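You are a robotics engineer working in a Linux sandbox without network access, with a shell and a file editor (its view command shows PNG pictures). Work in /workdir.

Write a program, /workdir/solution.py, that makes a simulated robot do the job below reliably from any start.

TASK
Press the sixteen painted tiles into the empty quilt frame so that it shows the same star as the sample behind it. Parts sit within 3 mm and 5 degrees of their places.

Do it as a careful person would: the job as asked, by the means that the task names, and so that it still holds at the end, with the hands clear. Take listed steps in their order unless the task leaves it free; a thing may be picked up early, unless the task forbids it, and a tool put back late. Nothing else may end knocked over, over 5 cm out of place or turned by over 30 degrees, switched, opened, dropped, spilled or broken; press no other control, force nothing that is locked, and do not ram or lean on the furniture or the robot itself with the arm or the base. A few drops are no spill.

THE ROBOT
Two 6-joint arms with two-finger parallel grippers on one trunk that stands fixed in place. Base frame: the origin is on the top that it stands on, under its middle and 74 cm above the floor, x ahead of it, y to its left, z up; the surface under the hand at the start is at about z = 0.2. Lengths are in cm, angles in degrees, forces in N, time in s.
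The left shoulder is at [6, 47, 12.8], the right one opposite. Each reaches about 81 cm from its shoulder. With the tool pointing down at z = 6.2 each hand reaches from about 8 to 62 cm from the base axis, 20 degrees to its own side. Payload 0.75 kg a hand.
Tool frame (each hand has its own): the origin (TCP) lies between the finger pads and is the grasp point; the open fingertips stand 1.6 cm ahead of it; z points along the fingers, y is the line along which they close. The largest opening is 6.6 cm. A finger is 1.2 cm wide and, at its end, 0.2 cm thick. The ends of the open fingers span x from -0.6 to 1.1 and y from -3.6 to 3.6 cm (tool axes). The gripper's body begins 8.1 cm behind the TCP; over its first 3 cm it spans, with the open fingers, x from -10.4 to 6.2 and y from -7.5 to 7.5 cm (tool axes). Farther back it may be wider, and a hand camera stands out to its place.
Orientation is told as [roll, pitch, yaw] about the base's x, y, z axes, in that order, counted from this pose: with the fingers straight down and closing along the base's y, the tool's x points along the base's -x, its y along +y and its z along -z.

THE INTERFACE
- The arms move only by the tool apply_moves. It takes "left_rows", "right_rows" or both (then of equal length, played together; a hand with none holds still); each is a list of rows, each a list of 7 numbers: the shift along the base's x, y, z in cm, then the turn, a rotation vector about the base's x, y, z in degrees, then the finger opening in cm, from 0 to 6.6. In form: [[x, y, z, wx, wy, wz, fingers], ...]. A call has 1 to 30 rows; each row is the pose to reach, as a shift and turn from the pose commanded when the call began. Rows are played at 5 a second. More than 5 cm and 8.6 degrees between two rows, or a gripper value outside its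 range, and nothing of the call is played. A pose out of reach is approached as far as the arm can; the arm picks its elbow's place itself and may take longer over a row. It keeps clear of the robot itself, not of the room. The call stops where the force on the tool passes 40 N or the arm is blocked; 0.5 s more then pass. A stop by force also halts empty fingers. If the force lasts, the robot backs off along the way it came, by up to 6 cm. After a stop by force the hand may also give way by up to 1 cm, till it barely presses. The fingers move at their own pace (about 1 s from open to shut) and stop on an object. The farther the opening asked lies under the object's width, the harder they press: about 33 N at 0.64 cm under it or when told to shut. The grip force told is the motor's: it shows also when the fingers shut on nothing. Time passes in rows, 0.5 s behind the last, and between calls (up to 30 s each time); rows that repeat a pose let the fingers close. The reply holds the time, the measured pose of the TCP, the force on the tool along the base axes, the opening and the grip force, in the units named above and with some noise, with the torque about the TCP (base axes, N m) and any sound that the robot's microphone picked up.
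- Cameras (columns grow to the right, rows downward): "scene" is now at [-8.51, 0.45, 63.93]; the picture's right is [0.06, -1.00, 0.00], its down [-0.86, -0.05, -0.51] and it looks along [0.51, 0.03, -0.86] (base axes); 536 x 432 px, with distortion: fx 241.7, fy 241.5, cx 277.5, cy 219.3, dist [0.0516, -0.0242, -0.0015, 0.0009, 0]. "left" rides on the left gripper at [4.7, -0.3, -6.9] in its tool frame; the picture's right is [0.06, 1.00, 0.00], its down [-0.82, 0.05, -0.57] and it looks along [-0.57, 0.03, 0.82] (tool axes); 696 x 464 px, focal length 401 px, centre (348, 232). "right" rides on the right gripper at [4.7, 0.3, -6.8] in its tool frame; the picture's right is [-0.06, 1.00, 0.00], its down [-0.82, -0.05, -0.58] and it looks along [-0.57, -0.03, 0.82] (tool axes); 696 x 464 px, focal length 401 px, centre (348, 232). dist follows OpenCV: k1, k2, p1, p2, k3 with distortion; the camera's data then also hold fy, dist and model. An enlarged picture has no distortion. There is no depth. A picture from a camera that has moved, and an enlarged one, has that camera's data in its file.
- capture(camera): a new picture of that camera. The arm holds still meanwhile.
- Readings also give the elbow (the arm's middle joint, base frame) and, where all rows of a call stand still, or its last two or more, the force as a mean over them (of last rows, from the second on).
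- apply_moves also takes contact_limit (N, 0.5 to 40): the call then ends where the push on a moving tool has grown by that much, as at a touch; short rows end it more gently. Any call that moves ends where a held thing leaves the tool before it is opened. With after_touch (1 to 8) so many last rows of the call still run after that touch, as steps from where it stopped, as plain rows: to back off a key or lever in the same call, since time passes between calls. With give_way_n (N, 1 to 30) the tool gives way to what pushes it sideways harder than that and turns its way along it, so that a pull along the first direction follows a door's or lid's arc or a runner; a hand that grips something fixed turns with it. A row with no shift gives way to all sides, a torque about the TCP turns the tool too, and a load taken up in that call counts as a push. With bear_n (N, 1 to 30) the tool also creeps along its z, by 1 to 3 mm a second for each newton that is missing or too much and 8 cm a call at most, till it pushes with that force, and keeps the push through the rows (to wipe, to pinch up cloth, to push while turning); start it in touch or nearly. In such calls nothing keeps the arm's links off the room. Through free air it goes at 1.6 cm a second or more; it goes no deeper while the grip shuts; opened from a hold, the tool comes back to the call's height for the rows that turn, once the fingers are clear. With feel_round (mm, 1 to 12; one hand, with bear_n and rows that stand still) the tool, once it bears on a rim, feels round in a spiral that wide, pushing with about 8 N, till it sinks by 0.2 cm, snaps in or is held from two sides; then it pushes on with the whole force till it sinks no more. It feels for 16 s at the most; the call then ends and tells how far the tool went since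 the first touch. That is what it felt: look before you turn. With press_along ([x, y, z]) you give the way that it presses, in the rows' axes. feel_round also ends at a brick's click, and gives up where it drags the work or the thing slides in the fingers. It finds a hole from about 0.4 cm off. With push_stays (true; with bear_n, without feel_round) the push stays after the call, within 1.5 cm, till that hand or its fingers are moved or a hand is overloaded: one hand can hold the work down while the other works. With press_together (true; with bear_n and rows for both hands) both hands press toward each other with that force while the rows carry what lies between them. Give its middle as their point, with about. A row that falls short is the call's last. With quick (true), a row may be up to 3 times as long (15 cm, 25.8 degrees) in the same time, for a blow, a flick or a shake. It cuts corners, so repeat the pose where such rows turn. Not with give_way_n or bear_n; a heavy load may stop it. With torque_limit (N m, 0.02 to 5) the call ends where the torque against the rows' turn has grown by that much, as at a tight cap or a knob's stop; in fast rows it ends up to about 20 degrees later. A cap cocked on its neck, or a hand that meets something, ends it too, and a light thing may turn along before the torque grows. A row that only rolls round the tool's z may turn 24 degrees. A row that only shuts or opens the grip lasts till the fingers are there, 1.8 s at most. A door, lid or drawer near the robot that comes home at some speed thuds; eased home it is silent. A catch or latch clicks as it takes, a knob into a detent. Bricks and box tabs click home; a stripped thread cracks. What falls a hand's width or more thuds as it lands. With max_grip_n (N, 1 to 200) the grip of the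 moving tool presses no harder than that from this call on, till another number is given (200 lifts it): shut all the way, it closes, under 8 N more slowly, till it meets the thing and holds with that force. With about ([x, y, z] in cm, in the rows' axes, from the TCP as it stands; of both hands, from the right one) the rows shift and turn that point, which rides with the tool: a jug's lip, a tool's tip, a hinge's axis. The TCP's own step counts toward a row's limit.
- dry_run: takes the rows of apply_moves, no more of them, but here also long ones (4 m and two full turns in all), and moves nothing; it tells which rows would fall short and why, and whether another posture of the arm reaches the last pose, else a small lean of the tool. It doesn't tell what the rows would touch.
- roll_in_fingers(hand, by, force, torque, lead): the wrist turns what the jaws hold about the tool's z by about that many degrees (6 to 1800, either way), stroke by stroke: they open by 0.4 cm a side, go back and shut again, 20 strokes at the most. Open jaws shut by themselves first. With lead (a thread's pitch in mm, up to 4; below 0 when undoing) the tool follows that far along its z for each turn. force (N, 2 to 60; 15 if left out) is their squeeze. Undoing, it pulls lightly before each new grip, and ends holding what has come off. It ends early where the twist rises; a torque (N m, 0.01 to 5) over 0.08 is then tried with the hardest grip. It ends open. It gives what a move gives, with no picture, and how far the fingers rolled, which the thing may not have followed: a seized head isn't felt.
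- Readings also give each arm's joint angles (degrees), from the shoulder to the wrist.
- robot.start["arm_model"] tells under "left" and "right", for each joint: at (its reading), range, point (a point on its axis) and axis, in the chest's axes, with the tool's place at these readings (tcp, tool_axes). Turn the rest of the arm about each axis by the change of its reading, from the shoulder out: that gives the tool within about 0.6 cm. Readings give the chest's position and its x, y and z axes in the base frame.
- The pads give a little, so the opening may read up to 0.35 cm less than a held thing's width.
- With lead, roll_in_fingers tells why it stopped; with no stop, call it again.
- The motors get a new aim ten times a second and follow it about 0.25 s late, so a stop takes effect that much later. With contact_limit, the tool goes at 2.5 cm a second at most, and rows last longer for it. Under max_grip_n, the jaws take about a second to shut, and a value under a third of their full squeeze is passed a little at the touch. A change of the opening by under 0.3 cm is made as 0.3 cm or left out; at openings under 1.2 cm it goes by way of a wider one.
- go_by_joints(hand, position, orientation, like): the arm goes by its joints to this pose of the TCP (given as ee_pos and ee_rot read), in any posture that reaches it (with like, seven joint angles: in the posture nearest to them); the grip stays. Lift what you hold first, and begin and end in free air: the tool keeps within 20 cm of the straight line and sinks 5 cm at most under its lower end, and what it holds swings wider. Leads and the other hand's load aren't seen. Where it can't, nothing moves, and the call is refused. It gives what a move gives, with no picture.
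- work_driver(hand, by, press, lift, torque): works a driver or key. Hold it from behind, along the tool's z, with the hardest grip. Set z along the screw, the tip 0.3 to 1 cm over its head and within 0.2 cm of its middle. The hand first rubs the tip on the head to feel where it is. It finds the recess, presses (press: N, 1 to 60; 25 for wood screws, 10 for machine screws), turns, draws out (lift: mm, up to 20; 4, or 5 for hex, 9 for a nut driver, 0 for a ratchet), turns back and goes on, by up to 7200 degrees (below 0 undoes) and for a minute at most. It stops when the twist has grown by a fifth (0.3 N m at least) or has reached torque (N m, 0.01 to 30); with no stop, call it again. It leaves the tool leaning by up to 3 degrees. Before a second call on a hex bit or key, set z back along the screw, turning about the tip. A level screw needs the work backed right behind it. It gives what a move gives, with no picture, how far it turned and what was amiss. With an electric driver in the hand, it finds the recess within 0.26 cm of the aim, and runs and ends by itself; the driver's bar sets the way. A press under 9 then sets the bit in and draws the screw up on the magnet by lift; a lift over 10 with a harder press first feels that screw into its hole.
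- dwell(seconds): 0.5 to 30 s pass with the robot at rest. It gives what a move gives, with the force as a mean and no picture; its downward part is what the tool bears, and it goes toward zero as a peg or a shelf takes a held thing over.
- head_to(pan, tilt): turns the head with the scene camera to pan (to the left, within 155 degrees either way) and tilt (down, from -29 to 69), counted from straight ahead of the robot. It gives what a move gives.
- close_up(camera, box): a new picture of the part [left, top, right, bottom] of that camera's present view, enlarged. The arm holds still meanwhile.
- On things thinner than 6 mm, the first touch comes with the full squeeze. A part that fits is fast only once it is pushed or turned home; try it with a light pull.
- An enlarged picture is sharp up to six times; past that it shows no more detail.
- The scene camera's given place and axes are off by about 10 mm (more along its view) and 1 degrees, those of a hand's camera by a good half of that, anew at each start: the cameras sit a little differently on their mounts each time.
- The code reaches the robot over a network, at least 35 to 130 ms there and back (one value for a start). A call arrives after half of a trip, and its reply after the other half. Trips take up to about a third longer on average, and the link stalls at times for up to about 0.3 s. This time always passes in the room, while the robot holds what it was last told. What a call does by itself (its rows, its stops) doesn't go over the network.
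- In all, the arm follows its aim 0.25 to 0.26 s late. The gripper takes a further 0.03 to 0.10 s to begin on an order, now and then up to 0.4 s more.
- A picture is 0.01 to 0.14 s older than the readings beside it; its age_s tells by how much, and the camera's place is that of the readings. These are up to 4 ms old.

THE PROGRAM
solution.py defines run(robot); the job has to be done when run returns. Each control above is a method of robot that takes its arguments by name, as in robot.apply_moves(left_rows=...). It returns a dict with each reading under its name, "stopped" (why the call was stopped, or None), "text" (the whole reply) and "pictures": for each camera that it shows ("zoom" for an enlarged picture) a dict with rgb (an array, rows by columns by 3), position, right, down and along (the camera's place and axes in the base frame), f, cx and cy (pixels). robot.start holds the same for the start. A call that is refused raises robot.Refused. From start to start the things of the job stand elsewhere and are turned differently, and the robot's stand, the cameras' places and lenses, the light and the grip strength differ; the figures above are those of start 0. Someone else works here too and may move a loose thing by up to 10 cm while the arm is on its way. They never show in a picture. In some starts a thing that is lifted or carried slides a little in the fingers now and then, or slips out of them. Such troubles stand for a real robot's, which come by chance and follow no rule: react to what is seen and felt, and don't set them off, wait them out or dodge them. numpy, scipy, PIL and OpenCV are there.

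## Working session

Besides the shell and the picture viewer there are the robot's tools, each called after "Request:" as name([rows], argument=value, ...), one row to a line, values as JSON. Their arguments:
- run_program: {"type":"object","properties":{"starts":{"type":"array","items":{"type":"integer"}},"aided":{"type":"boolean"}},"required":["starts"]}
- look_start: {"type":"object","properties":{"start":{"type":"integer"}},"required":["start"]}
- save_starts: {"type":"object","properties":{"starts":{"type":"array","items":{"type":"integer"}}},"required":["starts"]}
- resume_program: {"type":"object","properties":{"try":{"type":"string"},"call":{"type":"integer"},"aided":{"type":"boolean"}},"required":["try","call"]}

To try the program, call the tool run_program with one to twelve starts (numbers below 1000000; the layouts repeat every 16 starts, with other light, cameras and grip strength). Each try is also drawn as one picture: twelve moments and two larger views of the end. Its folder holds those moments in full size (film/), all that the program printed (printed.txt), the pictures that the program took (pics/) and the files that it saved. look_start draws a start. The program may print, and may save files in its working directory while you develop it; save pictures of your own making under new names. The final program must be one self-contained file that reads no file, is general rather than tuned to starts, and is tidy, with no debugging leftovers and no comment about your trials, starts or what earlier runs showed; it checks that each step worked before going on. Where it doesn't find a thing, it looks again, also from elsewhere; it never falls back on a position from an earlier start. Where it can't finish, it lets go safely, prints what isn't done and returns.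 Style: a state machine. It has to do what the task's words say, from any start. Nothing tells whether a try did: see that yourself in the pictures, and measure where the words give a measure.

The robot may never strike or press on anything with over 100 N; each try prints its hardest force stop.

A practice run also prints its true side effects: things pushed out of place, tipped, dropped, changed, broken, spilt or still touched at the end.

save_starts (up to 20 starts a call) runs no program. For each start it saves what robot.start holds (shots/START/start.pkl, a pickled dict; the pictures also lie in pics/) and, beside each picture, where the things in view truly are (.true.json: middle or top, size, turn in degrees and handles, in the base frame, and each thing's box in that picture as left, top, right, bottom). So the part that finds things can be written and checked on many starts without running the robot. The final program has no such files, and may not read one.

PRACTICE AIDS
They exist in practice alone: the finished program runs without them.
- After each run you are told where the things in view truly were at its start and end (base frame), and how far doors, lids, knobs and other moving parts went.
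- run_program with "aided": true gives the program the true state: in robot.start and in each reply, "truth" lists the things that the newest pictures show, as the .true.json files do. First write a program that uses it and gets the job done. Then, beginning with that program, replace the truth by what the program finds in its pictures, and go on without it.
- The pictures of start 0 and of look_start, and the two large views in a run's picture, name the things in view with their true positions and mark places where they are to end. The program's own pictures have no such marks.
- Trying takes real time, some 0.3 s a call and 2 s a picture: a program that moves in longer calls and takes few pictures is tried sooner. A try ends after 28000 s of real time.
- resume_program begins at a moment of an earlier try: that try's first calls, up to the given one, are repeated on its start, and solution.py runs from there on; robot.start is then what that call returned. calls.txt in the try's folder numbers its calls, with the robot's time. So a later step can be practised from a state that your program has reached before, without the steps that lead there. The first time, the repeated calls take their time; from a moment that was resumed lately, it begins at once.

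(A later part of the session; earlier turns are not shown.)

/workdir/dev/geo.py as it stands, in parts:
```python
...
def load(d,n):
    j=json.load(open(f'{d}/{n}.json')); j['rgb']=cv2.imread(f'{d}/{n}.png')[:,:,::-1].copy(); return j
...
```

```bash
cd /workdir; cat > dev/kin.py <<'E'
import numpy as np
from scipy.spatial.transform import Rotation as Rot
R0=np.diag([-1.,1,-1])
L1=30.594;OFF=np.arctan2(6,30);L2=30.;L3=19.98
def Rz(a): c,s=np.cos(a),np.sin(a); return np.array([[c,-s,0],[s,c,0],[0,0,1]])
def Ry(a): c,s=np.cos(a),np.sin(a); return np.array([[c,0,s],[0,1,0],[-s,0,c]])
def Rx(a): c,s=np.cos(a),np.sin(a); return np.array([[1,0,0],[0,c,-s],[0,s,c]])
RT=np.array([[0,0,1.],[0,1,0],[-1,0,0]])
def ik(h,p,R):
    S=np.array([6,47 if h=='left' else -47,12.8]); w=p-R[:,2]*L3-S
    a=np.arctan2(w[1],w[0]); r=np.hypot(w[0],w[1]); d=np.linalg.norm(w)
    bend=np.arccos((d*d-L1*L1-L2*L2)/(2*L1*L2))
    el=np.arctan2(w[2],r)+np.arctan2(L2*np.sin(bend),L1+L2*np.cos(bend))
    M=(Rz(a)@Ry(bend-el)).T@R@RT.T
    b=np.arccos(M[0,0]); c=np.arctan2(M[1,0],-M[2,0]); e=np.arctan2(M[0,1],M[0,2])
    return np.array([a,-el,bend,c,b,e])
def pose(p,e): return np.array(p,float),Rot.from_euler('xyz',e,degrees=True).as_matrix()@R0
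E
cat > dev/q2.py <<'E'
import pickle,sys; sys.path.insert(0,'dev')
from kin import *
np.set_printoptions(precision=2,suppress=True,linewidth=200)
log=pickle.load(open('runs/004_start0/log.pkl','rb'))
print(log[2]['keys'])
for n,l in enumerate(log):
    h=l['h'];r=l['r']
    if h=='left' and l['tag']!='cal' : continue
    if l['tag']=='cal' and n%3: continue
    qc=np.degrees(ik(h,*pose(l['p'],l['e']))); qr=np.degrees(ik(h,*pose(r[h+'_ee_pos'],r[h+'_ee_rot'])))
    print(h[0],l['tag'],l['p'],'e',np.array(r[h+'_ee_pos'])-l['p'],'dq',qr-qc,'F',r.get(h+'_mean force'), *( [qr,r[h+'_joint angles']] if l['tag']=='cal' else []))
E
python3 dev/q2.py
```

```text
['stopped', 'text', 'taken', 'pictures']
r  [ 25. -50.  25.] e [0.01 0.21 0.84] dq [ 0.43  0.65 -2.04  0.19  2.12 -0.14] F [3.86, 0.72, 2.21]
r cal [32.17 -4.5  14.78] e [ 0.14 -0.11 -0.41] dq [-0.28  1.36 -1.54  0.33  1.93 -1.49] F [7.14, 12.44, 1.36] [ 63.92 -53.31  60.36 -14.78  78.62  67.76] [63.9, 25.5, 0.0, 71.5, -14.8, 78.7, 67.7]
r cal [38.83  2.39 13.68] e [-0.49 -0.04 -0.07] dq [0.45  nan  nan  nan  nan  nan] F [-4.74, -6.41, -0.14] [55.56   nan   nan   nan   nan   nan] [55.5, 57.4, 0.0, 14.2, 3.7, 102.5, 152.8]
r cal [35.94  0.9  14.66] e [-0.17 -0.36 -0.15] dq [ 0.04  0.59 -0.94 -0.3   2.03  0.05] F [-8.04, -10.83, -3.67] [ 55.62 -39.33  35.48   6.55  86.78 141.89] [55.6, 39.4, 0.0, 46.8, 6.5, 86.7, 141.8]
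r cal [31.56 -4.49  9.61] e [-0.08 -0.18  0.72] dq [-0.08 -0.43 -0.8   0.44  1.67 -1.37] F [1.64, 2.73, 3.64] [ 65.6  -53.09  68.3  -17.68  70.43  76.03] [65.6, 25.7, 0.0, 79.5, -17.7, 70.5, 76.0]
r cal [33.95 -5.43 14.03] e [-0.02 -0.47  0.09] dq [-0.37  0.55 -1.1   0.21  2.4  -1.04] F [-7.15, -11.09, -3.06] [ 55.41 -49.54  53.32   0.98  86.49 -27.26] [55.4, 29.2, 0.0, 64.6, 0.9, 86.5, -27.3]
r cal [37.54 -4.69 13.15] e [-0.49 -0.12  0.12] dq [ 0.39  0.53 -1.15 -0.1   2.31 -0.29] F [-10.9, -13.48, -4.06] [  54.04  -42.03   42.11   -1.02   90.91 -127.97] [54.0, 36.8, 0.0, 53.3, -1.0, 91.0, -128.0]
r cal [36.47 -3.31 13.97] e [ 0.18 -0.13 -0.81] dq [-0.16  2.28 -2.51 -0.23  2.44 -1.09] F [12.24, 16.15, 2.5] [  55.08  -38.29   35.67   -0.56   94.68 -115.96] [55.1, 40.5, 0.0, 46.8, -0.6, 94.7, -116.0]
r  [31. -4. 13.] e [ 0.16 -0.18 -0.53] dq [-0.37  1.32 -1.21  0.29  1.63 -1.31] F [8.16, 12.44, 1.07]
r fine [31. -4.  8.] e [ 0.09 -0.27  0.76] dq [-0.34 -0.37 -0.9   0.29  1.86 -1.31] F [1.96, 1.61, 3.72]
r fine0 [31.1 -4.   8. ] e [-0.05 -0.28  0.64] dq [-0.21 -0.37 -0.68  0.32  1.78 -1.18] F None
r fine0 [31.2 -4.   8. ] e [-0.15 -0.3   0.5 ] dq [-0.12 -0.27 -0.57  0.31  1.8  -1.07] F None
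r fine0 [31.3 -4.   8. ] e [-0.25 -0.29  0.41] dq [-0.01 -0.3  -0.34  0.3   1.61 -0.94] F None
r fine0 [31.4 -4.   8. ] e [-0.35 -0.29  0.4 ] dq [ 0.09 -0.39 -0.17  0.29  1.54 -0.83] F None
r fine0 [31.6 -4.   8. ] e [-0.55 -0.29  0.24] dq [ 0.31 -0.19 -0.19  0.27  1.82 -0.7 ] F None
r fine0 [31.8 -4.   8. ] e [-0.52 -0.29  0.17] dq [ 0.28 -0.13 -0.16  0.26  1.71 -0.83] F None
r fine0 [32. -4.  8.] e [-0.48 -0.3   0.2 ] dq [ 0.21 -0.19 -0.12  0.31  1.64 -0.91] F None
r fine0 [31.9 -4.   8. ] e [-0.37 -0.3   0.21] dq [ 0.1  -0.08 -0.32  0.31  1.73 -1.03] F None
r fine0 [31.8 -4.   8. ] e [-0.27 -0.3   0.21] dq [-0.    0.02 -0.48  0.32  1.79 -1.13] F None
r fine0 [31.7 -4.   8. ] e [-0.16 -0.3   0.21] dq [-0.12  0.12 -0.67  0.33  1.86 -1.25] F None
r fine0 [31.6 -4.   8. ] e [-0.04 -0.25  0.17] dq [-0.19  0.26 -0.81  0.29  1.72 -1.32] F None
r fine0 [31.4 -4.   8. ] e [ 0.1  -0.37 -0.01] dq [-0.4   0.44 -0.76  0.28  1.71 -1.41] F None
r fine0 [31.2 -4.   8. ] e [ 0.14 -0.31 -0.05] dq [-0.39  0.66 -1.06  0.24  1.87 -1.39] F None
r fine0 [31. -4.  8.] e [ 0.15 -0.43 -0.28] dq [-0.5   0.77 -0.8   0.32  1.76 -1.5 ] F None
r fine1 [31.  -3.9  8. ] e [ 0.1  -0.52 -0.27] dq [-0.5   0.56 -0.46  0.32  1.64 -1.49] F None
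r fine1 [31.  -3.8  8. ] e [-0.04 -0.57 -0.27] dq [-0.36  0.4  -0.19  0.27  1.62 -1.33] F None
r fine1 [31.  -3.7  8. ] e [-0.1  -0.61 -0.17] dq [-0.32  0.21 -0.07  0.27  1.69 -1.3 ] F None
r fine1 [31.  -3.6  8. ] e [-0.05 -0.64 -0.07] dq [-0.39 -0.    0.1   0.28  1.51 -1.37] F None
r fine1 [31.  -3.4  8. ] e [-0.05 -0.6   0.19] dq [-0.37 -0.23 -0.02  0.3   1.64 -1.38] F None
r fine1 [31.  -3.2  8. ] e [-0.11 -0.55  0.18] dq [-0.26 -0.13 -0.17  0.25  1.78 -1.26] F None
r fine1 [31. -3.  8.] e [-0.06 -0.59  0.22] dq [-0.36 -0.24 -0.06  0.3   1.69 -1.37] F None
r fine1 [31.  -3.1  8. ] e [-0.06 -0.47  0.22] dq [-0.29 -0.02 -0.44  0.3   1.85 -1.31] F None
r fine1 [31.  -3.2  8. ] e [-0.06 -0.37  0.22] dq [-0.24  0.16 -0.75  0.3   1.98 -1.27] F None
r fine1 [31.  -3.3  8. ] e [-0.05 -0.24  0.21] dq [-0.16  0.31 -0.99  0.26  1.93 -1.19] F None
r fine1 [31.  -3.4  8. ] e [-0.07 -0.17  0.09] dq [-0.12  0.58 -1.2   0.3   2.03 -1.15] F None
r fine1 [31.  -3.6  8. ] e [-0.14 -0.11 -0.12] dq [-0.01  0.88 -1.31  0.29  2.06 -1.03] F None
r fine1 [31.  -3.8  8. ] e [-0.28 -0.13 -0.52] dq [ 0.11  1.18 -1.02  0.31  1.84 -0.98] F None
r fine1 [31. -4.  8.] e [-0.36 -0.1  -0.5 ] dq [ 0.21  1.14 -0.99  0.31  1.86 -0.88] F None
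r fine2 [31.  -4.   8.1] e [-0.36 -0.11 -0.6 ] dq [ 0.21  1.18 -0.86  0.3   1.68 -0.87] F None
r fine2 [31.  -4.   8.2] e [-0.36 -0.12 -0.68] dq [ 0.2   1.2  -0.74  0.3   1.54 -0.87] F None
r fine2 [31.  -4.   8.3] e [-0.37 -0.16 -0.71] dq [ 0.21  1.2  -0.67  0.25  1.57 -0.84] F None
r fine2 [31.  -4.   8.4] e [-0.39 -0.22 -0.68] dq [ 0.2   1.06 -0.49  0.25  1.52 -0.85] F None
r fine2 [31.  -4.   8.6] e [-0.43 -0.32 -0.87] dq [ 0.17  1.19 -0.34  0.28  1.6  -0.87] F None
r fine2 [31.  -4.   8.8] e [-0.49 -0.45 -1.03] dq [ 0.18  1.21 -0.06  0.21  1.62 -0.72] F None
r fine2 [31. -4.  9.] e [-0.49 -0.49 -1.04] dq [ 0.15  1.23 -0.06  0.25  1.73 -0.87] F None
r fine2 [31.  -4.   8.9] e [-0.47 -0.48 -0.9 ] dq [ 0.15  1.1  -0.12  0.22  1.78 -0.87] F None
r fine2 [31.  -4.   8.8] e [-0.42 -0.41 -0.77] dq [ 0.11  1.14 -0.45  0.27  1.98 -0.94] F None
r fine2 [31.  -4.   8.7] e [-0.4  -0.39 -0.64] dq [ 0.12  1.03 -0.52  0.23  2.02 -0.93] F None
r fine2 [31.  -4.   8.6] e [-0.37 -0.31 -0.52] dq [ 0.11  0.92 -0.57  0.29  1.87 -0.96] F None
r fine2 [31.  -4.   8.4] e [-0.33 -0.23 -0.29] dq [ 0.12  0.72 -0.7   0.26  1.83 -0.96] F None
r fine2 [31.  -4.   8.2] e [-0.26 -0.14 -0.09] dq [ 0.1   0.69 -1.03  0.28  1.98 -1.02] F None
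r fine2 [31. -4.  8.] e [-0.23 -0.1   0.06] dq [ 0.08  0.55 -1.08  0.29  1.95 -1.05] F None
r  [31. -4. 18.] e [-0.19  0.   -0.81] dq [ 0.14  1.97 -1.74  0.13  2.39 -0.87] F [-1.54, -0.63, -4.99]
r  [ 25. -50.  25.] e [-0.21  0.27  0.59] dq [ 0.7   0.47 -1.44  0.01  2.18 -0.  ] F [-2.56, 1.76, -5.54]
l cal [31.61  4.74 10.34] e [-0.28  0.05 -1.07] dq [-0.34  1.61 -0.61  0.15  1.14  0.5 ] F [6.12, -12.45, -0.55] [-63.07 -50.08  64.2   10.34  75.02 -73.86] [63.0, 28.7, 0.0, 75.4, -10.3, 75.0, 73.8]
l cal [36.8   0.01 12.86] e [-0.09  0.01 -0.81] dq [-0.06  1.51 -1.31  0.07  1.61  0.4 ] F [6.49, -8.61, 1.33] [ -53.06  -43.71   48.82  -11.11   73.4  -138.81] [53.1, 35.1, 0.0, 60.0, 11.2, 73.4, 138.8]
l cal [35.73  0.59 12.91] e [-0.1   0.46 -1.33] dq [ 0.35  0.33  1.88 -0.47 -0.81  0.16] F [8.95, -13.34, 0.94] [ -54.49  -44.13   49.69   -7.62   76.44 -142.3 ] [54.5, 34.7, 0.0, 60.9, 7.6, 76.4, 142.3]
l cal [28.2   6.95 12.69] e [-0.16  0.47 -0.67] dq [ 0.42  1.01 -0.28 -0.75  1.73  0.37] F [5.23, -11.22, -0.44] [-61.62 -57.75  70.63   1.7   77.9  -54.7 ] [61.6, 21.1, 0.0, 81.8, -1.7, 78.0, 54.7]
l cal [37.85  4.09 13.38] e [ 0.13  0.75 -0.26] dq [ 0.38  0.76 -0.95  0.65  2.48 -0.48] F [-8.88, 10.82, -2.81] [-51.33 -43.72  45.45  -3.95  85.98  44.71] [51.3, 35.0, 0.0, 56.7, 3.9, 86.0, -44.8]
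l cal [36.32  4.97 10.43] e [ 0.16  0.61 -0.45] dq [ 0.19  0.2   0.58  0.86  0.47 -0.57] F [4.06, -6.12, 1.65] [-57.67 -47.13  57.91  10.68  76.48 110.85] [57.7, 31.7, 0.0, 69.1, -10.8, 76.5, -110.8]
l cal [38.92  1.82  9.35] e [-0.13  0.33 -1.07] dq [-0.26  0.46  1.22  0.97 -0.39 -0.18] F [5.72, -9.95, 0.53] [-55.5  -34.83  38.81   4.68  84.62 125.65] [55.5, 44.0, 0.0, 50.0, -4.7, 84.6, -125.7]/workdir/dev/kin.py:12: RuntimeWarning: invalid value encountered in arccos
  bend=np.arccos((d*d-L1*L1-L2*L2)/(2*L1*L2))
```

```bash
cd /workdir; cat > dev/tips.py <<'E'
import pickle,sys; sys.path.insert(0,'dev')
from kin import *
import cv2
from scipy.ndimage import map_coordinates, gaussian_filter1d
from scipy.optimize import least_squares
np.set_printoptions(precision=3,suppress=True,linewidth=200)
# silhouette lines of each finger near the tip, as image lines
out=[]
for s in range(16):
    st=pickle.load(open(f'shots/{s}/start.pkl','rb'))
    for h in ['left','right']:
        p=st['pictures'][h]; g=cv2.GaussianBlur(p['rgb'].max(2).astype(np.float32),(0,0),.8)
        thr=g[330:380,20:60].mean()*0+np.median(g[400:440,640:680])+32
        m=cv2.morphologyEx((g<thr).astype(np.uint8),cv2.MORPH_OPEN,np.ones((5,5)))
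        n,lab=cv2.connectedComponents(m)
        _,R=pose(st[h+'_ee_pos'],st[h+'_ee_rot'])
        C=R.T@np.array([p['right'],p['down'],p['along']]).T; c=R.T@(p['position']-np.array(st[h+'_ee_pos']))
        res=[]
        for sg,seed in((-1,(330,110)),(1,(330,585))):
            k=lab[seed]
            cs,_=cv2.findContours((lab==k).astype(np.uint8),cv2.RETR_EXTERNAL,cv2.CHAIN_APPROX_NONE)
            ct=max(cs,key=len)[:,0].astype(float)
            d=np.c_[(ct+.5-[348,232])/p['f'],np.ones(len(ct))]@C.T
            X=c+d*((sg*3.3-c[1])/d[:,1])[:,None]
            res.append(X[:,[0,2]])
        out.append((s,h,res))
im=np.full((1000,1400,3),255,np.uint8)
rs=np.random.RandomState(0)
for s,h,res in out:
    col=tuple(int(v) for v in rs.randint(0,220,3))
    for k,X in enumerate(res):
        cv2.polylines(im,[np.clip(X*100+[350+700*k,600],-1e4,1e4).astype(np.int32)],False,col,1)
for k in range(2):
    for x in range(-3,4): cv2.line(im,(350+700*k+x*100,0),(350+700*k+x*100,1000),(200,200,200) if x else (0,0,0))
for z in range(-5,4): cv2.line(im,(0,600+z*100),(1400,600+z*100),(200,200,200) if z else (0,0,0))
cv2.imwrite('dev/a.png',im)
E
python3 dev/tips.py
```

```text
(no output)
```

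View /workdir/dev/a.png

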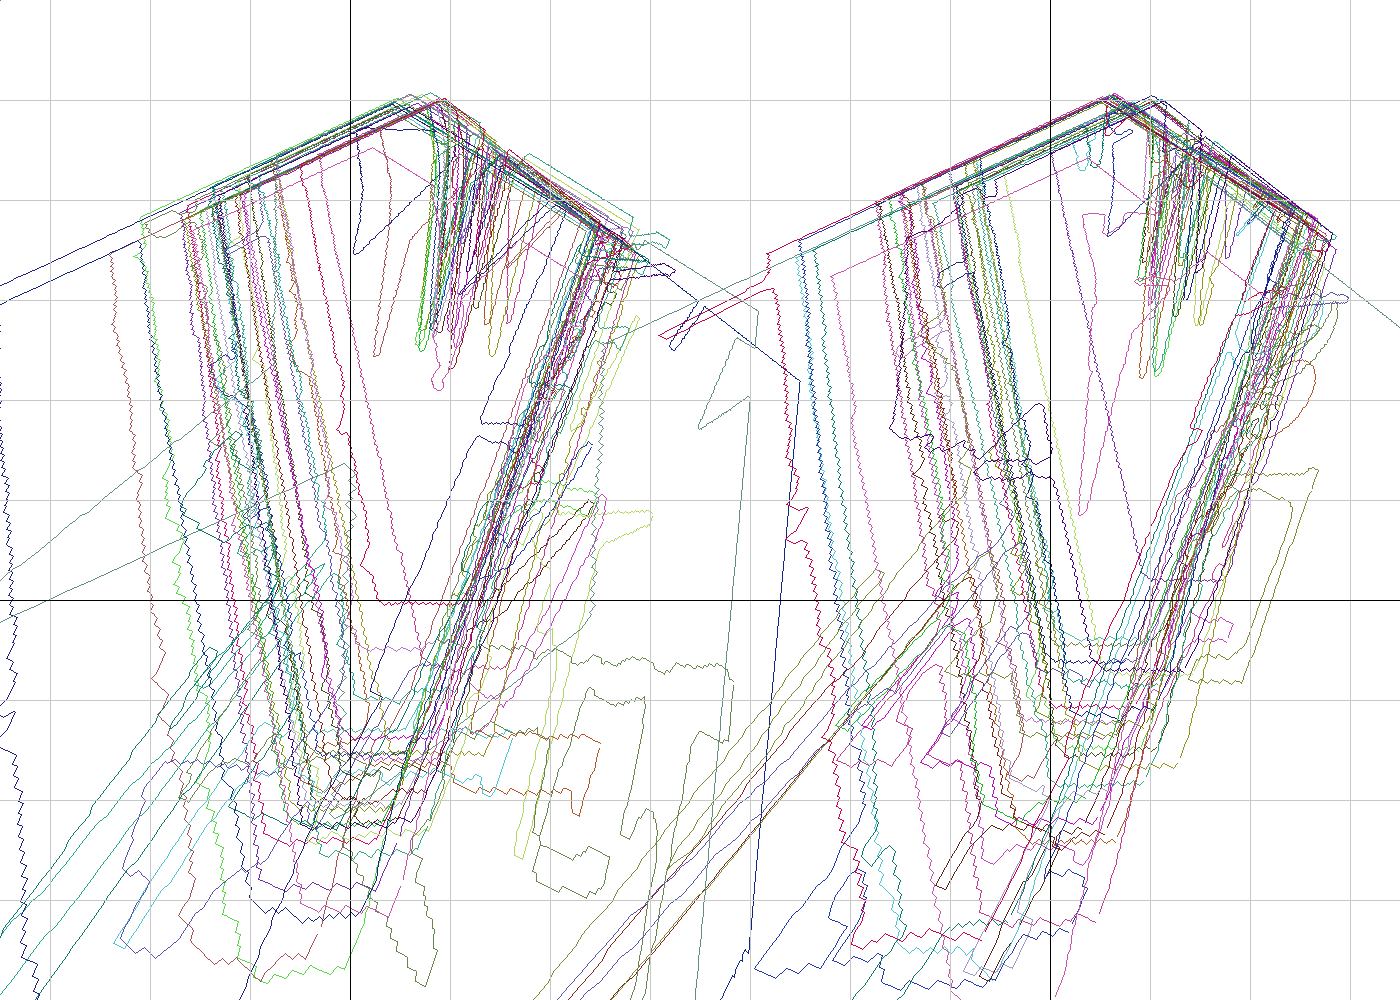

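```bash
mkdir -p /workdir/src; cd /workdir; cat > src/a_geometry.py <<'E'
"""Press sixteen painted tiles into the quilt frame so that it shows the star of the sample.

The scene camera reads the sample and finds the frame and the tiles. The hand cameras then measure
each tile and each pocket relative to the fingers, because the arms' own readings are too coarse.
Lengths are in cm and angles in radians unless a name says otherwise; poses are 4 x 4 matrices.
"""
import itertools
from dataclasses import dataclass, field

import cv2
import numpy as np
from scipy.ndimage import gaussian_filter1d
from scipy.optimize import least_squares
from scipy.spatial.transform import Rotation

DEG = np.pi / 180
TILE, THICK = 4.6, 1.9
PITCH, POCKET, DEPTH = 6.5, 4.77, 0.6
FRAME_SIDE = 5 * PITCH - POCKET
FRAME_TOP = 1.4
CELLS = list(itertools.product(range(4), repeat=2))
SIDES = np.array([[1.0, 0, 0], [0, 1, 0], [-1, 0, 0], [0, -1, 0]])
UP = np.array([0.0, 0, 1])
TOOL_DOWN = np.diag([-1.0, 1, -1])


# ---------------------------------------------------------------- geometry

def rot_x(a):
    c, s = np.cos(a), np.sin(a)
    return np.array([[1, 0, 0], [0, c, -s], [0, s, c]])


def rot_y(a):
    c, s = np.cos(a), np.sin(a)
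    return np.array([[c, 0, s], [0, 1, 0], [-s, 0, c]])


def rot_z(a):
    c, s = np.cos(a), np.sin(a)
    return np.array([[c, -s, 0], [s, c, 0], [0, 0, 1]])


def rigid(turn=np.eye(3), place=(0, 0, 0)):
    pose = np.eye(4)
    pose[:3, :3], pose[:3, 3] = turn, place
    return pose


def shift(x=0.0, y=0.0, z=0.0):
    return rigid(place=(x, y, z))


def inverse(pose):
    return rigid(pose[:3, :3].T, -pose[:3, :3].T @ pose[:3, 3])


def apply(pose, points):
    return np.asarray(points) @ pose[:3, :3].T + pose[:3, 3]


def from_vector(vector):
    """The pose for a rotation vector followed by a shift."""
    return rigid(cv2.Rodrigues(np.array(vector[:3], float))[0], vector[3:6])


def to_vector(pose):
    return np.r_[Rotation.from_matrix(pose[:3, :3]).as_rotvec(), pose[:3, 3]]


def wrap(angle):
    return (angle + np.pi) % (2 * np.pi) - np.pi


def unit(vectors):
    return vectors / (np.linalg.norm(vectors, axis=-1, keepdims=True) + 1e-12)


def heading(pose):
    return np.arctan2(pose[1, 0], pose[0, 0])


def slope(pose):
    """The angle between a pose's z axis and the vertical."""
    return np.arccos(np.clip(pose[2, 2], -1, 1))


def cell_centre(cell):
    """A pocket's middle in the frame's axes; rows count from the far side, columns from the left."""
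    return np.array([(1.5 - cell[0]) * PITCH, (1.5 - cell[1]) * PITCH, 0.0])


def tile_corners():
    """The corners of a tile in its own axes, whose origin is the middle of its painted face.

    The corner (+x, +y) is the tip of the red, green or blue half."""
    return np.array([[x * TILE / 2, y * TILE / 2, z] for z in (0, -THICK)
                     for x, y in ((1, 1), (-1, 1), (-1, -1), (1, -1))])


E
cat > src/b_edges.py <<'E'
# ---------------------------------------------------------------- pictures and edge fitting

class View:
    """A picture without distortion and its pinhole camera."""

    def __init__(self, picture):
        self.rgb = np.asarray(picture["rgb"], np.float32)
        axes = np.array([picture["right"], picture["down"], picture["along"]], float).T
        self.pose = rigid(Rotation.from_matrix(axes).as_matrix(), picture["position"])
        self.focal = float(picture["f"])
        self.centre = np.array([picture["cx"], picture["cy"]], float) - 0.5

    def project(self, points):
        """The pixels of points given in the camera's axes."""
        return points[..., :2] / np.maximum(points[..., 2:], 0.3) * self.focal + self.centre

    def rays(self, pixels):
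        flat = (np.asarray(pixels, float) - self.centre) / self.focal
        return np.concatenate([flat, np.ones_like(flat[..., :1])], axis=-1)

    def contains(self, pixels, margin=0):
        size = np.array(self.rgb.shape[1::-1])
        return ((pixels >= margin) & (pixels <= size - 1 - margin)).all(axis=-1)

    def sample(self, pixels, image=None):
        image = self.rgb if image is None else image
        flat = np.asarray(pixels, np.float32).reshape(-1, 2)
        grid = np.resize(flat, (len(flat) // 1024 + 1, 1024, 2))
        values = cv2.remap(image, grid, None, cv2.INTER_LINEAR, borderMode=cv2.BORDER_REPLICATE)
        return values.reshape(-1, *image.shape[2:])[:len(flat)].reshape(*pixels.shape[:-1], *image.shape[2:])

    def mask(self, bodies, grow=0):
        """The pixels hidden by convex bodies, each given by its corners in the camera's axes."""
        mask = np.zeros(self.rgb.shape[:2], np.uint8)
        for corners in bodies:
            if corners[:, 2].max() > 1:
                pixels = np.clip(self.project(corners), -8000, 8000).round().astype(np.int32)
                cv2.fillConvexPoly(mask, cv2.convexHull(pixels), 1)
        return cv2.dilate(mask, np.ones((2 * grow + 1,) * 2, np.uint8)) if grow else mask


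@dataclass
class Edges:
    """Points on a model's edges, with each edge's direction and the way off the face it bounds."""
    points: np.ndarray
    along: np.ndarray
    outward: np.ndarray

    @staticmethod
    def of(segments, spacing):
        """Edges from (start, end, outward) triples."""
        rows = []
        for start, end, outward in segments:
            start, end = np.array(start, float), np.array(end, float)
            count = max(2, round(np.linalg.norm(end - start) / spacing))
            rows += [(start + (end - start) * (i + 0.5) / count, end - start, outward) for i in range(count)]
        points, along, outward = (np.array(column, float) for column in zip(*rows))
        return Edges(points, unit(along), unit(outward))

    def __getitem__(self, chosen):
        return Edges(self.points[chosen], self.along[chosen], self.outward[chosen])

    def __len__(self):
        return len(self.points)

    def in_picture(self, view, pose):
        """Each point's pixel, its outward normal in the picture and the pixels per cm that way."""
        pixels = view.project(apply(pose, self.points))
        along = unit(view.project(apply(pose, self.points + 0.01 * self.along)) - pixels)
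        normals = along[:, ::-1] * (-1, 1)
        scale = ((view.project(apply(pose, self.points + 0.01 * self.outward)) - pixels) * normals).sum(1) * 100
        return pixels, normals * np.sign(scale)[:, None], np.abs(scale)


def profiles(view, pixels, normals, reach):
    """The colours across edges, at half-pixel steps from -reach to reach."""
    steps = np.arange(-np.ceil(reach) - 3, np.ceil(reach) + 3.01, 0.5)
    line = pixels[:, None] + normals[:, None] * steps[None, :, None]
    along = (normals[:, ::-1] * (-1, 1))[:, None]
    return steps, sum(view.sample(line + k * along) for k in (-1.2, 0, 1.2)) / 3, line


def peaks(steps, strength, allowed):
    """The sub-pixel place and height of each row's highest allowed peak (height 0 if it has none)."""
    inner = strength[:, 1:-1]
    is_peak = (inner >= strength[:, :-2]) & (inner > strength[:, 2:]) & (allowed[:, 1:-1] > 0)
    best = np.where(is_peak, inner * allowed[:, 1:-1], -1).argmax(1)
    rows = np.arange(len(best))
    before, at, after = (strength[rows, best + k] for k in range(3))
    fraction = np.clip(0.5 * (before - after) / np.minimum(before - 2 * at + after, -1e-6), -1, 1)
    return steps[best + 1] + 0.5 * fraction, np.where(is_peak[rows, best], at, 0)


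def find_steps(view, pixels, normals, reach, hidden=None, sign=-1):
    """Where the brightness falls (or, with sign 1, rises) outward near the given pixels."""
    steps, colours, line = profiles(view, pixels, normals, reach.max())
    strength = sign * 2 * gaussian_filter1d(colours.mean(2), 1.6, axis=1, order=1)
    allowed = (np.abs(steps) <= reach[:, None]) & view.contains(line, 3)
    if hidden is not None:
        allowed &= view.sample(line, hidden) == 0
    offsets, heights = peaks(steps, strength, allowed * (1 - 0.4 * np.abs(steps) / (reach[:, None] + 1)))
    return offsets, heights > 3.5


def solve_pose(view, pose, points, targets, normals, noise, prior, spread):
    """The pose that puts model points on their found edges, with outliers weighted down.

    The pose is drawn toward a prior pose by its spread (six numbers, in the model's axes).
    Returns the pose, the points' misses in pixels and the pose's covariance."""
    for _ in range(6):
        seen = apply(pose, points)
        misses = ((view.project(seen) - targets) * normals).sum(1)
        by_point = np.c_[normals, -(normals * seen[:, :2]).sum(1) / seen[:, 2]] * view.focal / seen[:, 2:]
        by_point = by_point @ pose[:3, :3]
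        jacobian = np.c_[np.cross(points, by_point), by_point]
        weights = 1 / (1 + (misses / noise) ** 2) ** 2 / (2 * noise) ** 2
        information = jacobian.T @ (jacobian * weights[:, None]) + np.diag(spread ** -2.0)
        pull = jacobian.T @ (weights * misses) + to_vector(inverse(prior) @ pose) / spread ** 2
        pose = pose @ from_vector(-np.linalg.solve(information, pull))
    misses = ((view.project(apply(pose, points)) - targets) * normals).sum(1)
    return pose, misses, np.linalg.inv(information)


def spread_of(turn, place):
    return np.r_[np.ones(3) * turn, np.ones(3) * place]


@dataclass
class Fit:
    """A model's pose in a camera's axes, the share of its edges that were found, and the covariance."""
    pose: np.ndarray
    support: float
    count: int = 0
    covariance: np.ndarray = field(default_factory=lambda: np.eye(6))


E
cat > dev/lib.py <<'E'
import glob,json,pickle,sys,os,time
_src=''.join(open(f).read() for f in sorted(glob.glob('/workdir/src/[a-y]_*.py')))
open('/tmp/_core.py','w').write(_src)
exec(compile(_src,'/tmp/_core.py','exec'))
np.set_printoptions(precision=2,suppress=True,linewidth=200)
def load(d,n):
    j=json.load(open(f'{d}/{n}.json')); j['rgb']=cv2.imread(f'{d}/{n}.png')[:,:,::-1].copy(); return j
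def readpose(r,h): return rigid(Rotation.from_euler('xyz',r[h+'_ee_rot'],degrees=True).as_matrix()@TOOL_DOWN,r[h+'_ee_pos'])
def shot(s): return pickle.load(open(f'/workdir/shots/{s}/start.pkl','rb'))
def montage(ims,cols,name='/workdir/dev/a.png',scale=1):
    h=max(i.shape[0] for i in ims); w=max(i.shape[1] for i in ims)
    ims=[cv2.copyMakeBorder(np.clip(i,0,255).astype(np.uint8),0,h-i.shape[0],0,w-i.shape[1],0) for i in ims]
    while len(ims)%cols: ims.append(ims[0]*0)
    m=np.vstack([np.hstack(ims[i:i+cols]) for i in range(0,len(ims),cols)])
    cv2.imwrite(name,cv2.resize(m[:,:,::-1],None,fx=scale,fy=scale,interpolation=cv2.INTER_AREA))
def dots(im,px,col=(255,0,255),r=1):
    for p in px:
        if abs(p).max()<5000: cv2.circle(im,tuple(int(round(v)) for v in p),r,col,-1)
E
cat > dev/tips2.py <<'E'
exec(open('/workdir/dev/lib.py').read())
def model(g):
    xa,xb,zt,ka,kb,kt=g; seg=[]
    for s in(-1,1):
        y=s*3.3
        seg+=[((xa+.1,y,zt),(xb-.1,y,zt),(0,0,1)),((xa-ka*.2,y,zt-.2),(xa-ka*3,y,zt-3),(-1,0,0)),((xb+kb*.3,y+s*(.2+kt*.3),zt-.3),(xb+kb*2.5,y+s*(.2+kt*2.5),zt-2.5),(1,0,0))]
    P=[];A=[];O=[]
    for a,b,o in seg:
        a=np.array(a);b=np.array(b)
        for t in np.linspace(0,1,14): P.append(a+(b-a)*t);A.append(unit(b-a));O.append(o)
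    return Edges(np.array(P),np.array(A),np.array(O,float))
g=np.array([-.4,.8,1.75,.15,.15,.1])
data=[]
for s in list(range(16)):
    st=shot(s)
    for h in['left','right']:
        v=View(st['pictures'][h]); T=inverse(v.pose)@readpose(st,h); data.append([v,T,T,s,h])
for it in range(4):
    E=model(g); obs=[]
    for d in data:
        v,T0,T=d[:3]
        if it==0:
            grid=np.array(list(itertools.product(np.arange(-1.2,1.21,.12),repeat=3)))
            px,n,_=E.in_picture(v,T0); q=v.project(apply(T0,E.points)[None]+grid[:,None])
            gr=np.log(v.rgb.max(2)+10); sc=np.clip(v.sample(q+4*n,gr)-v.sample(q-4*n,gr),-.4,.4).mean(1)
            T=rigid(place=grid[sc.argmax()])@T0
        for reach in (8,4,2):
            px,n,_=E.in_picture(v,T); o,ok=find_steps(v,px,n,np.full(len(px),reach),sign=1)
            T,m,_=solve_pose(v,T,E.points[ok],(px+n*o[:,None])[ok],n[ok],reach/3,T0,spread_of(.6*DEG,.6))
        d[2]=T; obs.append((ok,px+n*o[:,None],n))
    def res(x):
        E=model(x[:6]); r=[]
        for k,(d,(ok,t,n)) in enumerate(zip(data,obs)):
            e=x[6+6*k:12+6*k]; T=from_vector(e)@d[1]
            r+=[((d[0].project(apply(T,E.points))-t)*n).sum(1)[ok]/.7,e/spread_of(.5*DEG,.4)]
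        return np.concatenate(r)
    x0=np.r_[g,np.concatenate([to_vector(d[2]@inverse(d[1])) for d in data])]
    r=least_squares(res,x0,loss='soft_l1',max_nfev=12); g=r.x[:6]; e=r.x[6:].reshape(-1,6)
    for d,k in zip(data,e): d[2]=from_vector(k)@d[1]
    print(g.round(3),np.median(abs(r.fun))*.7,e.std(0)/spread_of(DEG,1),e.mean(0)/spread_of(DEG,1))
print(abs(e).max(0)/spread_of(DEG,1))
ims=[]
for d in data[:12]:
    im=d[0].rgb.copy(); dots(im,d[0].project(apply(d[2],model(g).points))); ims.append(im[100:340,100:600])
montage(ims,3)
E
python3 dev/tips2.py
```

```text
[-0.37  0.75  1.76  0.16  0.1   0.23] 0.18252172370147446 [0.42 0.42 0.53 0.31 0.29 0.62] [ 0.    0.02 -0.05  0.01  0.06  0.04]
[-0.39  0.69  1.75  0.17  0.08  0.3 ] 0.14836678458505886 [0.48 0.58 0.47 0.34 0.3  0.62] [ 0.04 -0.07  0.02  0.02  0.04  0.05]
[-0.41  0.65  1.76  0.17  0.1   0.28] 0.14886415293419997 [0.5  0.65 0.43 0.35 0.32 0.62] [ 0.02 -0.11  0.01  0.03  0.01  0.02]
[-0.41  0.64  1.76  0.17  0.1   0.27] 0.1453598275700367 [0.45 0.65 0.36 0.37 0.31 0.62] [ 0.02 -0.06  0.02  0.02  0.01  0.03]
[1.28 1.51 0.84 1.04 0.61 1.52]
```

View /workdir/dev/a.png

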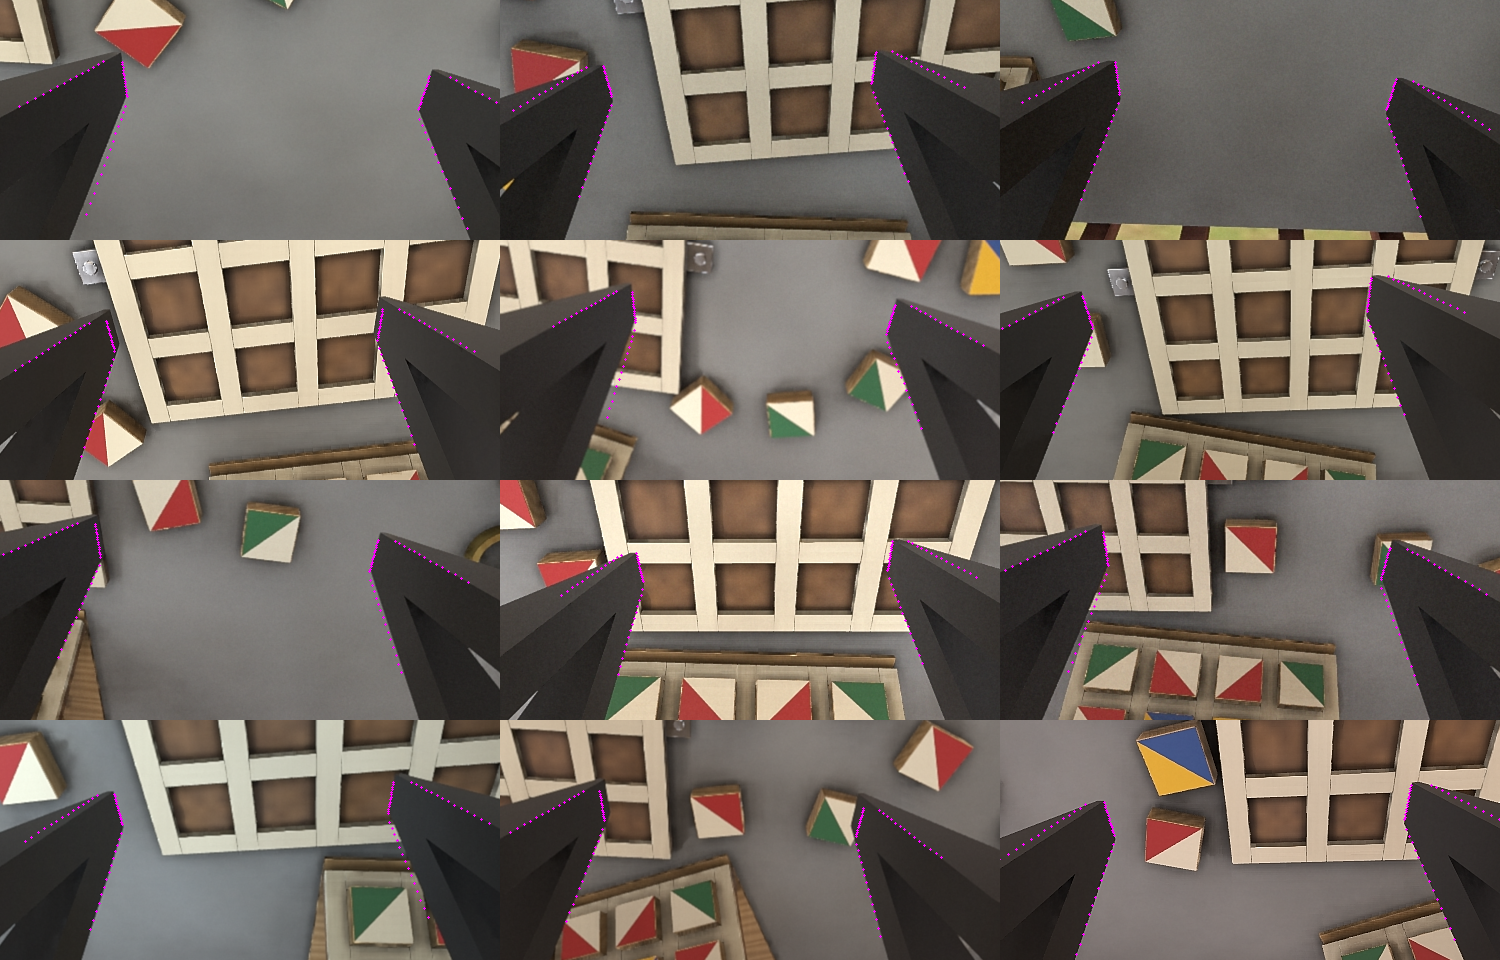

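```bash
cd /workdir; python3 - <<'E'
s=open('dev/tips2.py').read()
s=s.replace("xa,xb,zt,ka,kb,kt=g; seg=[]","seg=[]").replace("        y=s*3.3\n","        y=s*3.3; xa,xb,ka,kb,kt=g[1:6] if s<0 else g[6:11]; zt=g[0]\n")
s=s.replace("g=np.array([-.4,.8,1.75,.15,.15,.1])","g=np.array([1.75,-.4,.8,.15,.25,.3,-.4,.8,.2,.2,.3])")
s=s.replace("x[:6]","x[:11]").replace("x[6+6*k:12+6*k]","x[11+6*k:17+6*k]").replace("x[6:]","x[11:]").replace("(8,4,2)","(12,6,3,2)").replace("spread_of(.5*DEG,.4)","np.r_[[.5*DEG]*3,.35,.35,.6]").replace("range(16))","range(16))").replace("data[:12]","data[4:13]")
open('dev/tips2.py','w').write(s)
E
python3 dev/tips2.py
```

```text
[ 1.75 -0.38  0.79  0.17  0.24  0.34 -0.38  0.75  0.19  0.23  0.34] 0.12830087438951315 [0.17 0.13 0.25 0.34 0.23 0.55] [-0.04 -0.08 -0.03  0.05  0.07  0.08]
[ 1.8  -0.47  0.67  0.17  0.22  0.41 -0.44  0.64  0.19  0.23  0.34] 0.1188966856924622 [0.27 0.41 0.21 0.32 0.23 0.57] [-0.01  0.03 -0.01  0.02  0.01  0.  ]
[ 1.82 -0.48  0.66  0.17  0.22  0.39 -0.36  0.63  0.19  0.25  0.3 ] 0.1110736443696186 [0.34 0.53 0.25 0.3  0.22 0.58] [ 0.01  0.01 -0.    0.02  0.01  0.01]
[ 1.83 -0.49  0.66  0.17  0.26  0.28 -0.37  0.63  0.17  0.28  0.21] 0.1108937396106822 [0.46 0.58 0.26 0.27 0.2  0.58] [-0.   -0.1  -0.07  0.04  0.01 -0.  ]
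[1.21 1.84 0.64 0.68 0.45 1.07]
```

View /workdir/dev/a.png

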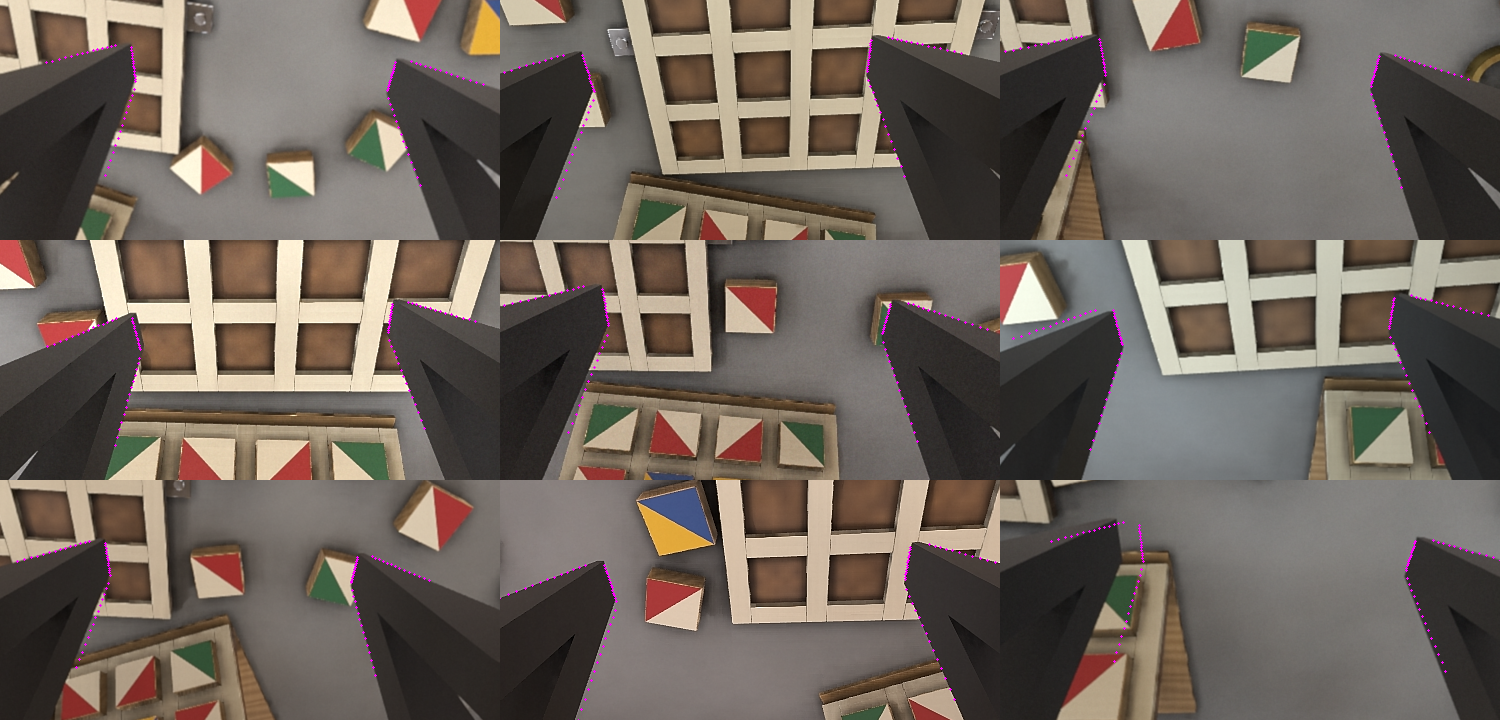

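```bash
cd /workdir; cat > dev/tips3.py <<'E'
exec(open('/workdir/dev/lib.py').read())
def segs(g):
    seg=[]
    for s in(-1,1):
        y=s*3.3; xa,xb,ka,kb,kt=g[1:6] if s<0 else g[6:11]; zt=g[0]
        seg+=[((xa+.15,y,zt),(xb-.15,y,zt),(0,0,1)),((xa-ka*.2,y,zt-.2),(xa-ka*3,y,zt-3),(-1,0,0)),((xb+kb*.3,y+s*(.2+kt*.3),zt-.3),(xb+kb*2,y+s*(.2+kt*2),zt-2),(1,0,0))]
    return seg
def model(g):
    P=[];A=[];O=[]
    for a,b,o in segs(g):
        a=np.array(a);b=np.array(b)
        for t in np.linspace(0,1,20): P.append(a+(b-a)*t);A.append(unit(b-a));O.append(o)
    return Edges(np.array(P),np.array(A),np.array(O,float))
g=np.array([1.75,-.4,.75,.17,.23,.33,-.4,.75,.19,.23,.33])
data=[]
E=model(g)
for s in list(range(16)):
    st=shot(s)
    for h in['left','right']:
        v=View(st['pictures'][h]); T0=inverse(v.pose)@readpose(st,h)
        grid=np.array(list(itertools.product(np.arange(-1.2,1.21,.1),np.arange(-1.2,1.21,.1),np.arange(-2.1,2.11,.15))))
        px,n,_=E[::2].in_picture(v,T0); q=v.project(apply(T0,E.points[::2])[None]+grid[:,None])
        gr=np.log(v.rgb.max(2)+10); dark=np.median(gr[400:440,640:680])
        gr=np.clip((gr-dark-.45)/.3,0,1).astype(np.float32)
        sc=(v.sample(q+4*n,gr)-v.sample(q-4*n,gr)).mean(1)
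        T=rigid(place=grid[sc.argmax()])@T0
        px,n,_=E.in_picture(v,T); o,ok=find_steps(v,px,n,np.full(len(px),12),sign=1)
        t=np.linspace(0,1,20); good=np.zeros(120,bool); nn=n.copy()
        for k in range(6):
            sl=slice(k*20,k*20+20); best=None
            for i,j in itertools.combinations(range(0,20,2),2):
                pr=o[sl][i]+(o[sl][j]-o[sl][i])*(t-t[i])/(t[j]-t[i]); inl=(abs(pr-o[sl])<.7)&ok[sl]
                if best is None or inl.sum()>best.sum(): best=inl
            if best.sum()>=12: good[sl]=best
        data.append([v,T0,T,good,px+n*o[:,None],n])
def res(x):
    E=model(x[:11]); r=[]
    for k,(v,T0,T,ok,t,n) in enumerate(data):
        e=x[11+6*k:17+6*k]; T=from_vector(e)@T0
        px,n,_=E.in_picture(v,T)
        r+=[((px-t)*n).sum(1)[ok]/1.5,e/np.r_[[.5*DEG]*3,.35,.35,.6]]
    return np.concatenate(r)
x0=np.r_[g,np.concatenate([to_vector(d[2]@inverse(d[1])) for d in data])]
r=least_squares(res,x0,loss='soft_l1',max_nfev=25,x_scale='jac'); g=r.x[:11]; e=r.x[11:].reshape(-1,6)
print(g.round(3),e.std(0)/spread_of(DEG,1),e.mean(0)/spread_of(DEG,1))
E=model(g); ims=[]
for k,(v,T0,T,ok,t,n) in enumerate(data):
    T=from_vector(e[k])@T0; px,n,_=E.in_picture(v,T); m=((px-t)*n).sum(1)
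    if k<14: print(e[k]/spread_of(DEG,1),ok.sum(),np.array([np.sqrt(np.mean(m[i*20:i*20+20][ok[i*20:i*20+20]]**2)) if ok[i*20:i*20+20].any() else -1 for i in range(6)]))
    im=v.rgb.copy(); dots(im,px); ims.append(im[100:340,100:600])
montage(ims[4:13],3)
E
python3 dev/tips3.py
```

```text
[ 1.85 -0.33  0.66  0.16  0.25  0.29 -0.35  0.65  0.17  0.27  0.24] [0.34 0.65 0.35 0.2  0.25 0.68] [-0.02 -0.02 -0.01  0.05  0.01  0.04]
[ 0.14  1.57  0.11  0.34  0.08 -1.  ] 113 [0.15 0.19 0.14 0.23 0.36 0.23]
[-0.3  -0.91 -0.07 -0.   -0.14  0.15] 110 [0.05 0.04 0.19 0.26 0.24 0.22]
[-0.26  0.3   0.22  0.19  0.12 -0.1 ] 117 [0.09 0.18 0.1  0.06 0.07 0.11]
[-0.08  0.52  0.78 -0.12 -0.07  0.51] 105 [1.17 2.27 1.07 0.55 1.   0.31]
[-0.16  0.54 -0.04  0.28 -0.25  0.55] 114 [0.25 0.38 0.16 0.14 0.26 0.13]
[ 0.61 -1.28 -0.17 -0.26 -0.19 -0.35] 106 [0.33 0.33 0.17 0.23 0.28 0.18]
[ 0.32 -0.08  0.25 -0.14 -0.27  0.03] 114 [0.29 0.49 0.32 0.15 0.23 0.18]
[-0.06  0.45  0.28  0.33  0.02  0.85] 91 [ 0.34  0.28  0.18 -1.    0.2   0.09]
[ 0.23  0.27 -0.39  0.02 -0.12 -0.34] 92 [ 0.18  0.17  0.16 -1.    0.22  0.09]
[-0.12 -0.2  -0.61  0.23  0.03 -0.07] 107 [0.08 0.08 0.1  0.14 0.2  0.09]
[-0.21 -0.37 -0.09 -0.28  0.03  1.05] 118 [0.3  0.3  0.13 0.23 0.31 0.15]
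[-0.11  0.22 -0.24  0.15  0.39 -0.85] 111 [0.22 0.31 0.25 0.27 0.42 0.35]
[ 0.15  0.77  0.34  0.17 -0.14 -0.65] 100 [ 0.04  0.13 -1.    0.09  0.16  0.07]
[ 0.56 -0.71 -0.16  0.07 -0.34 -0.49] 97 [ 0.21  0.26  0.13  0.11  0.21 -1.  ]
```

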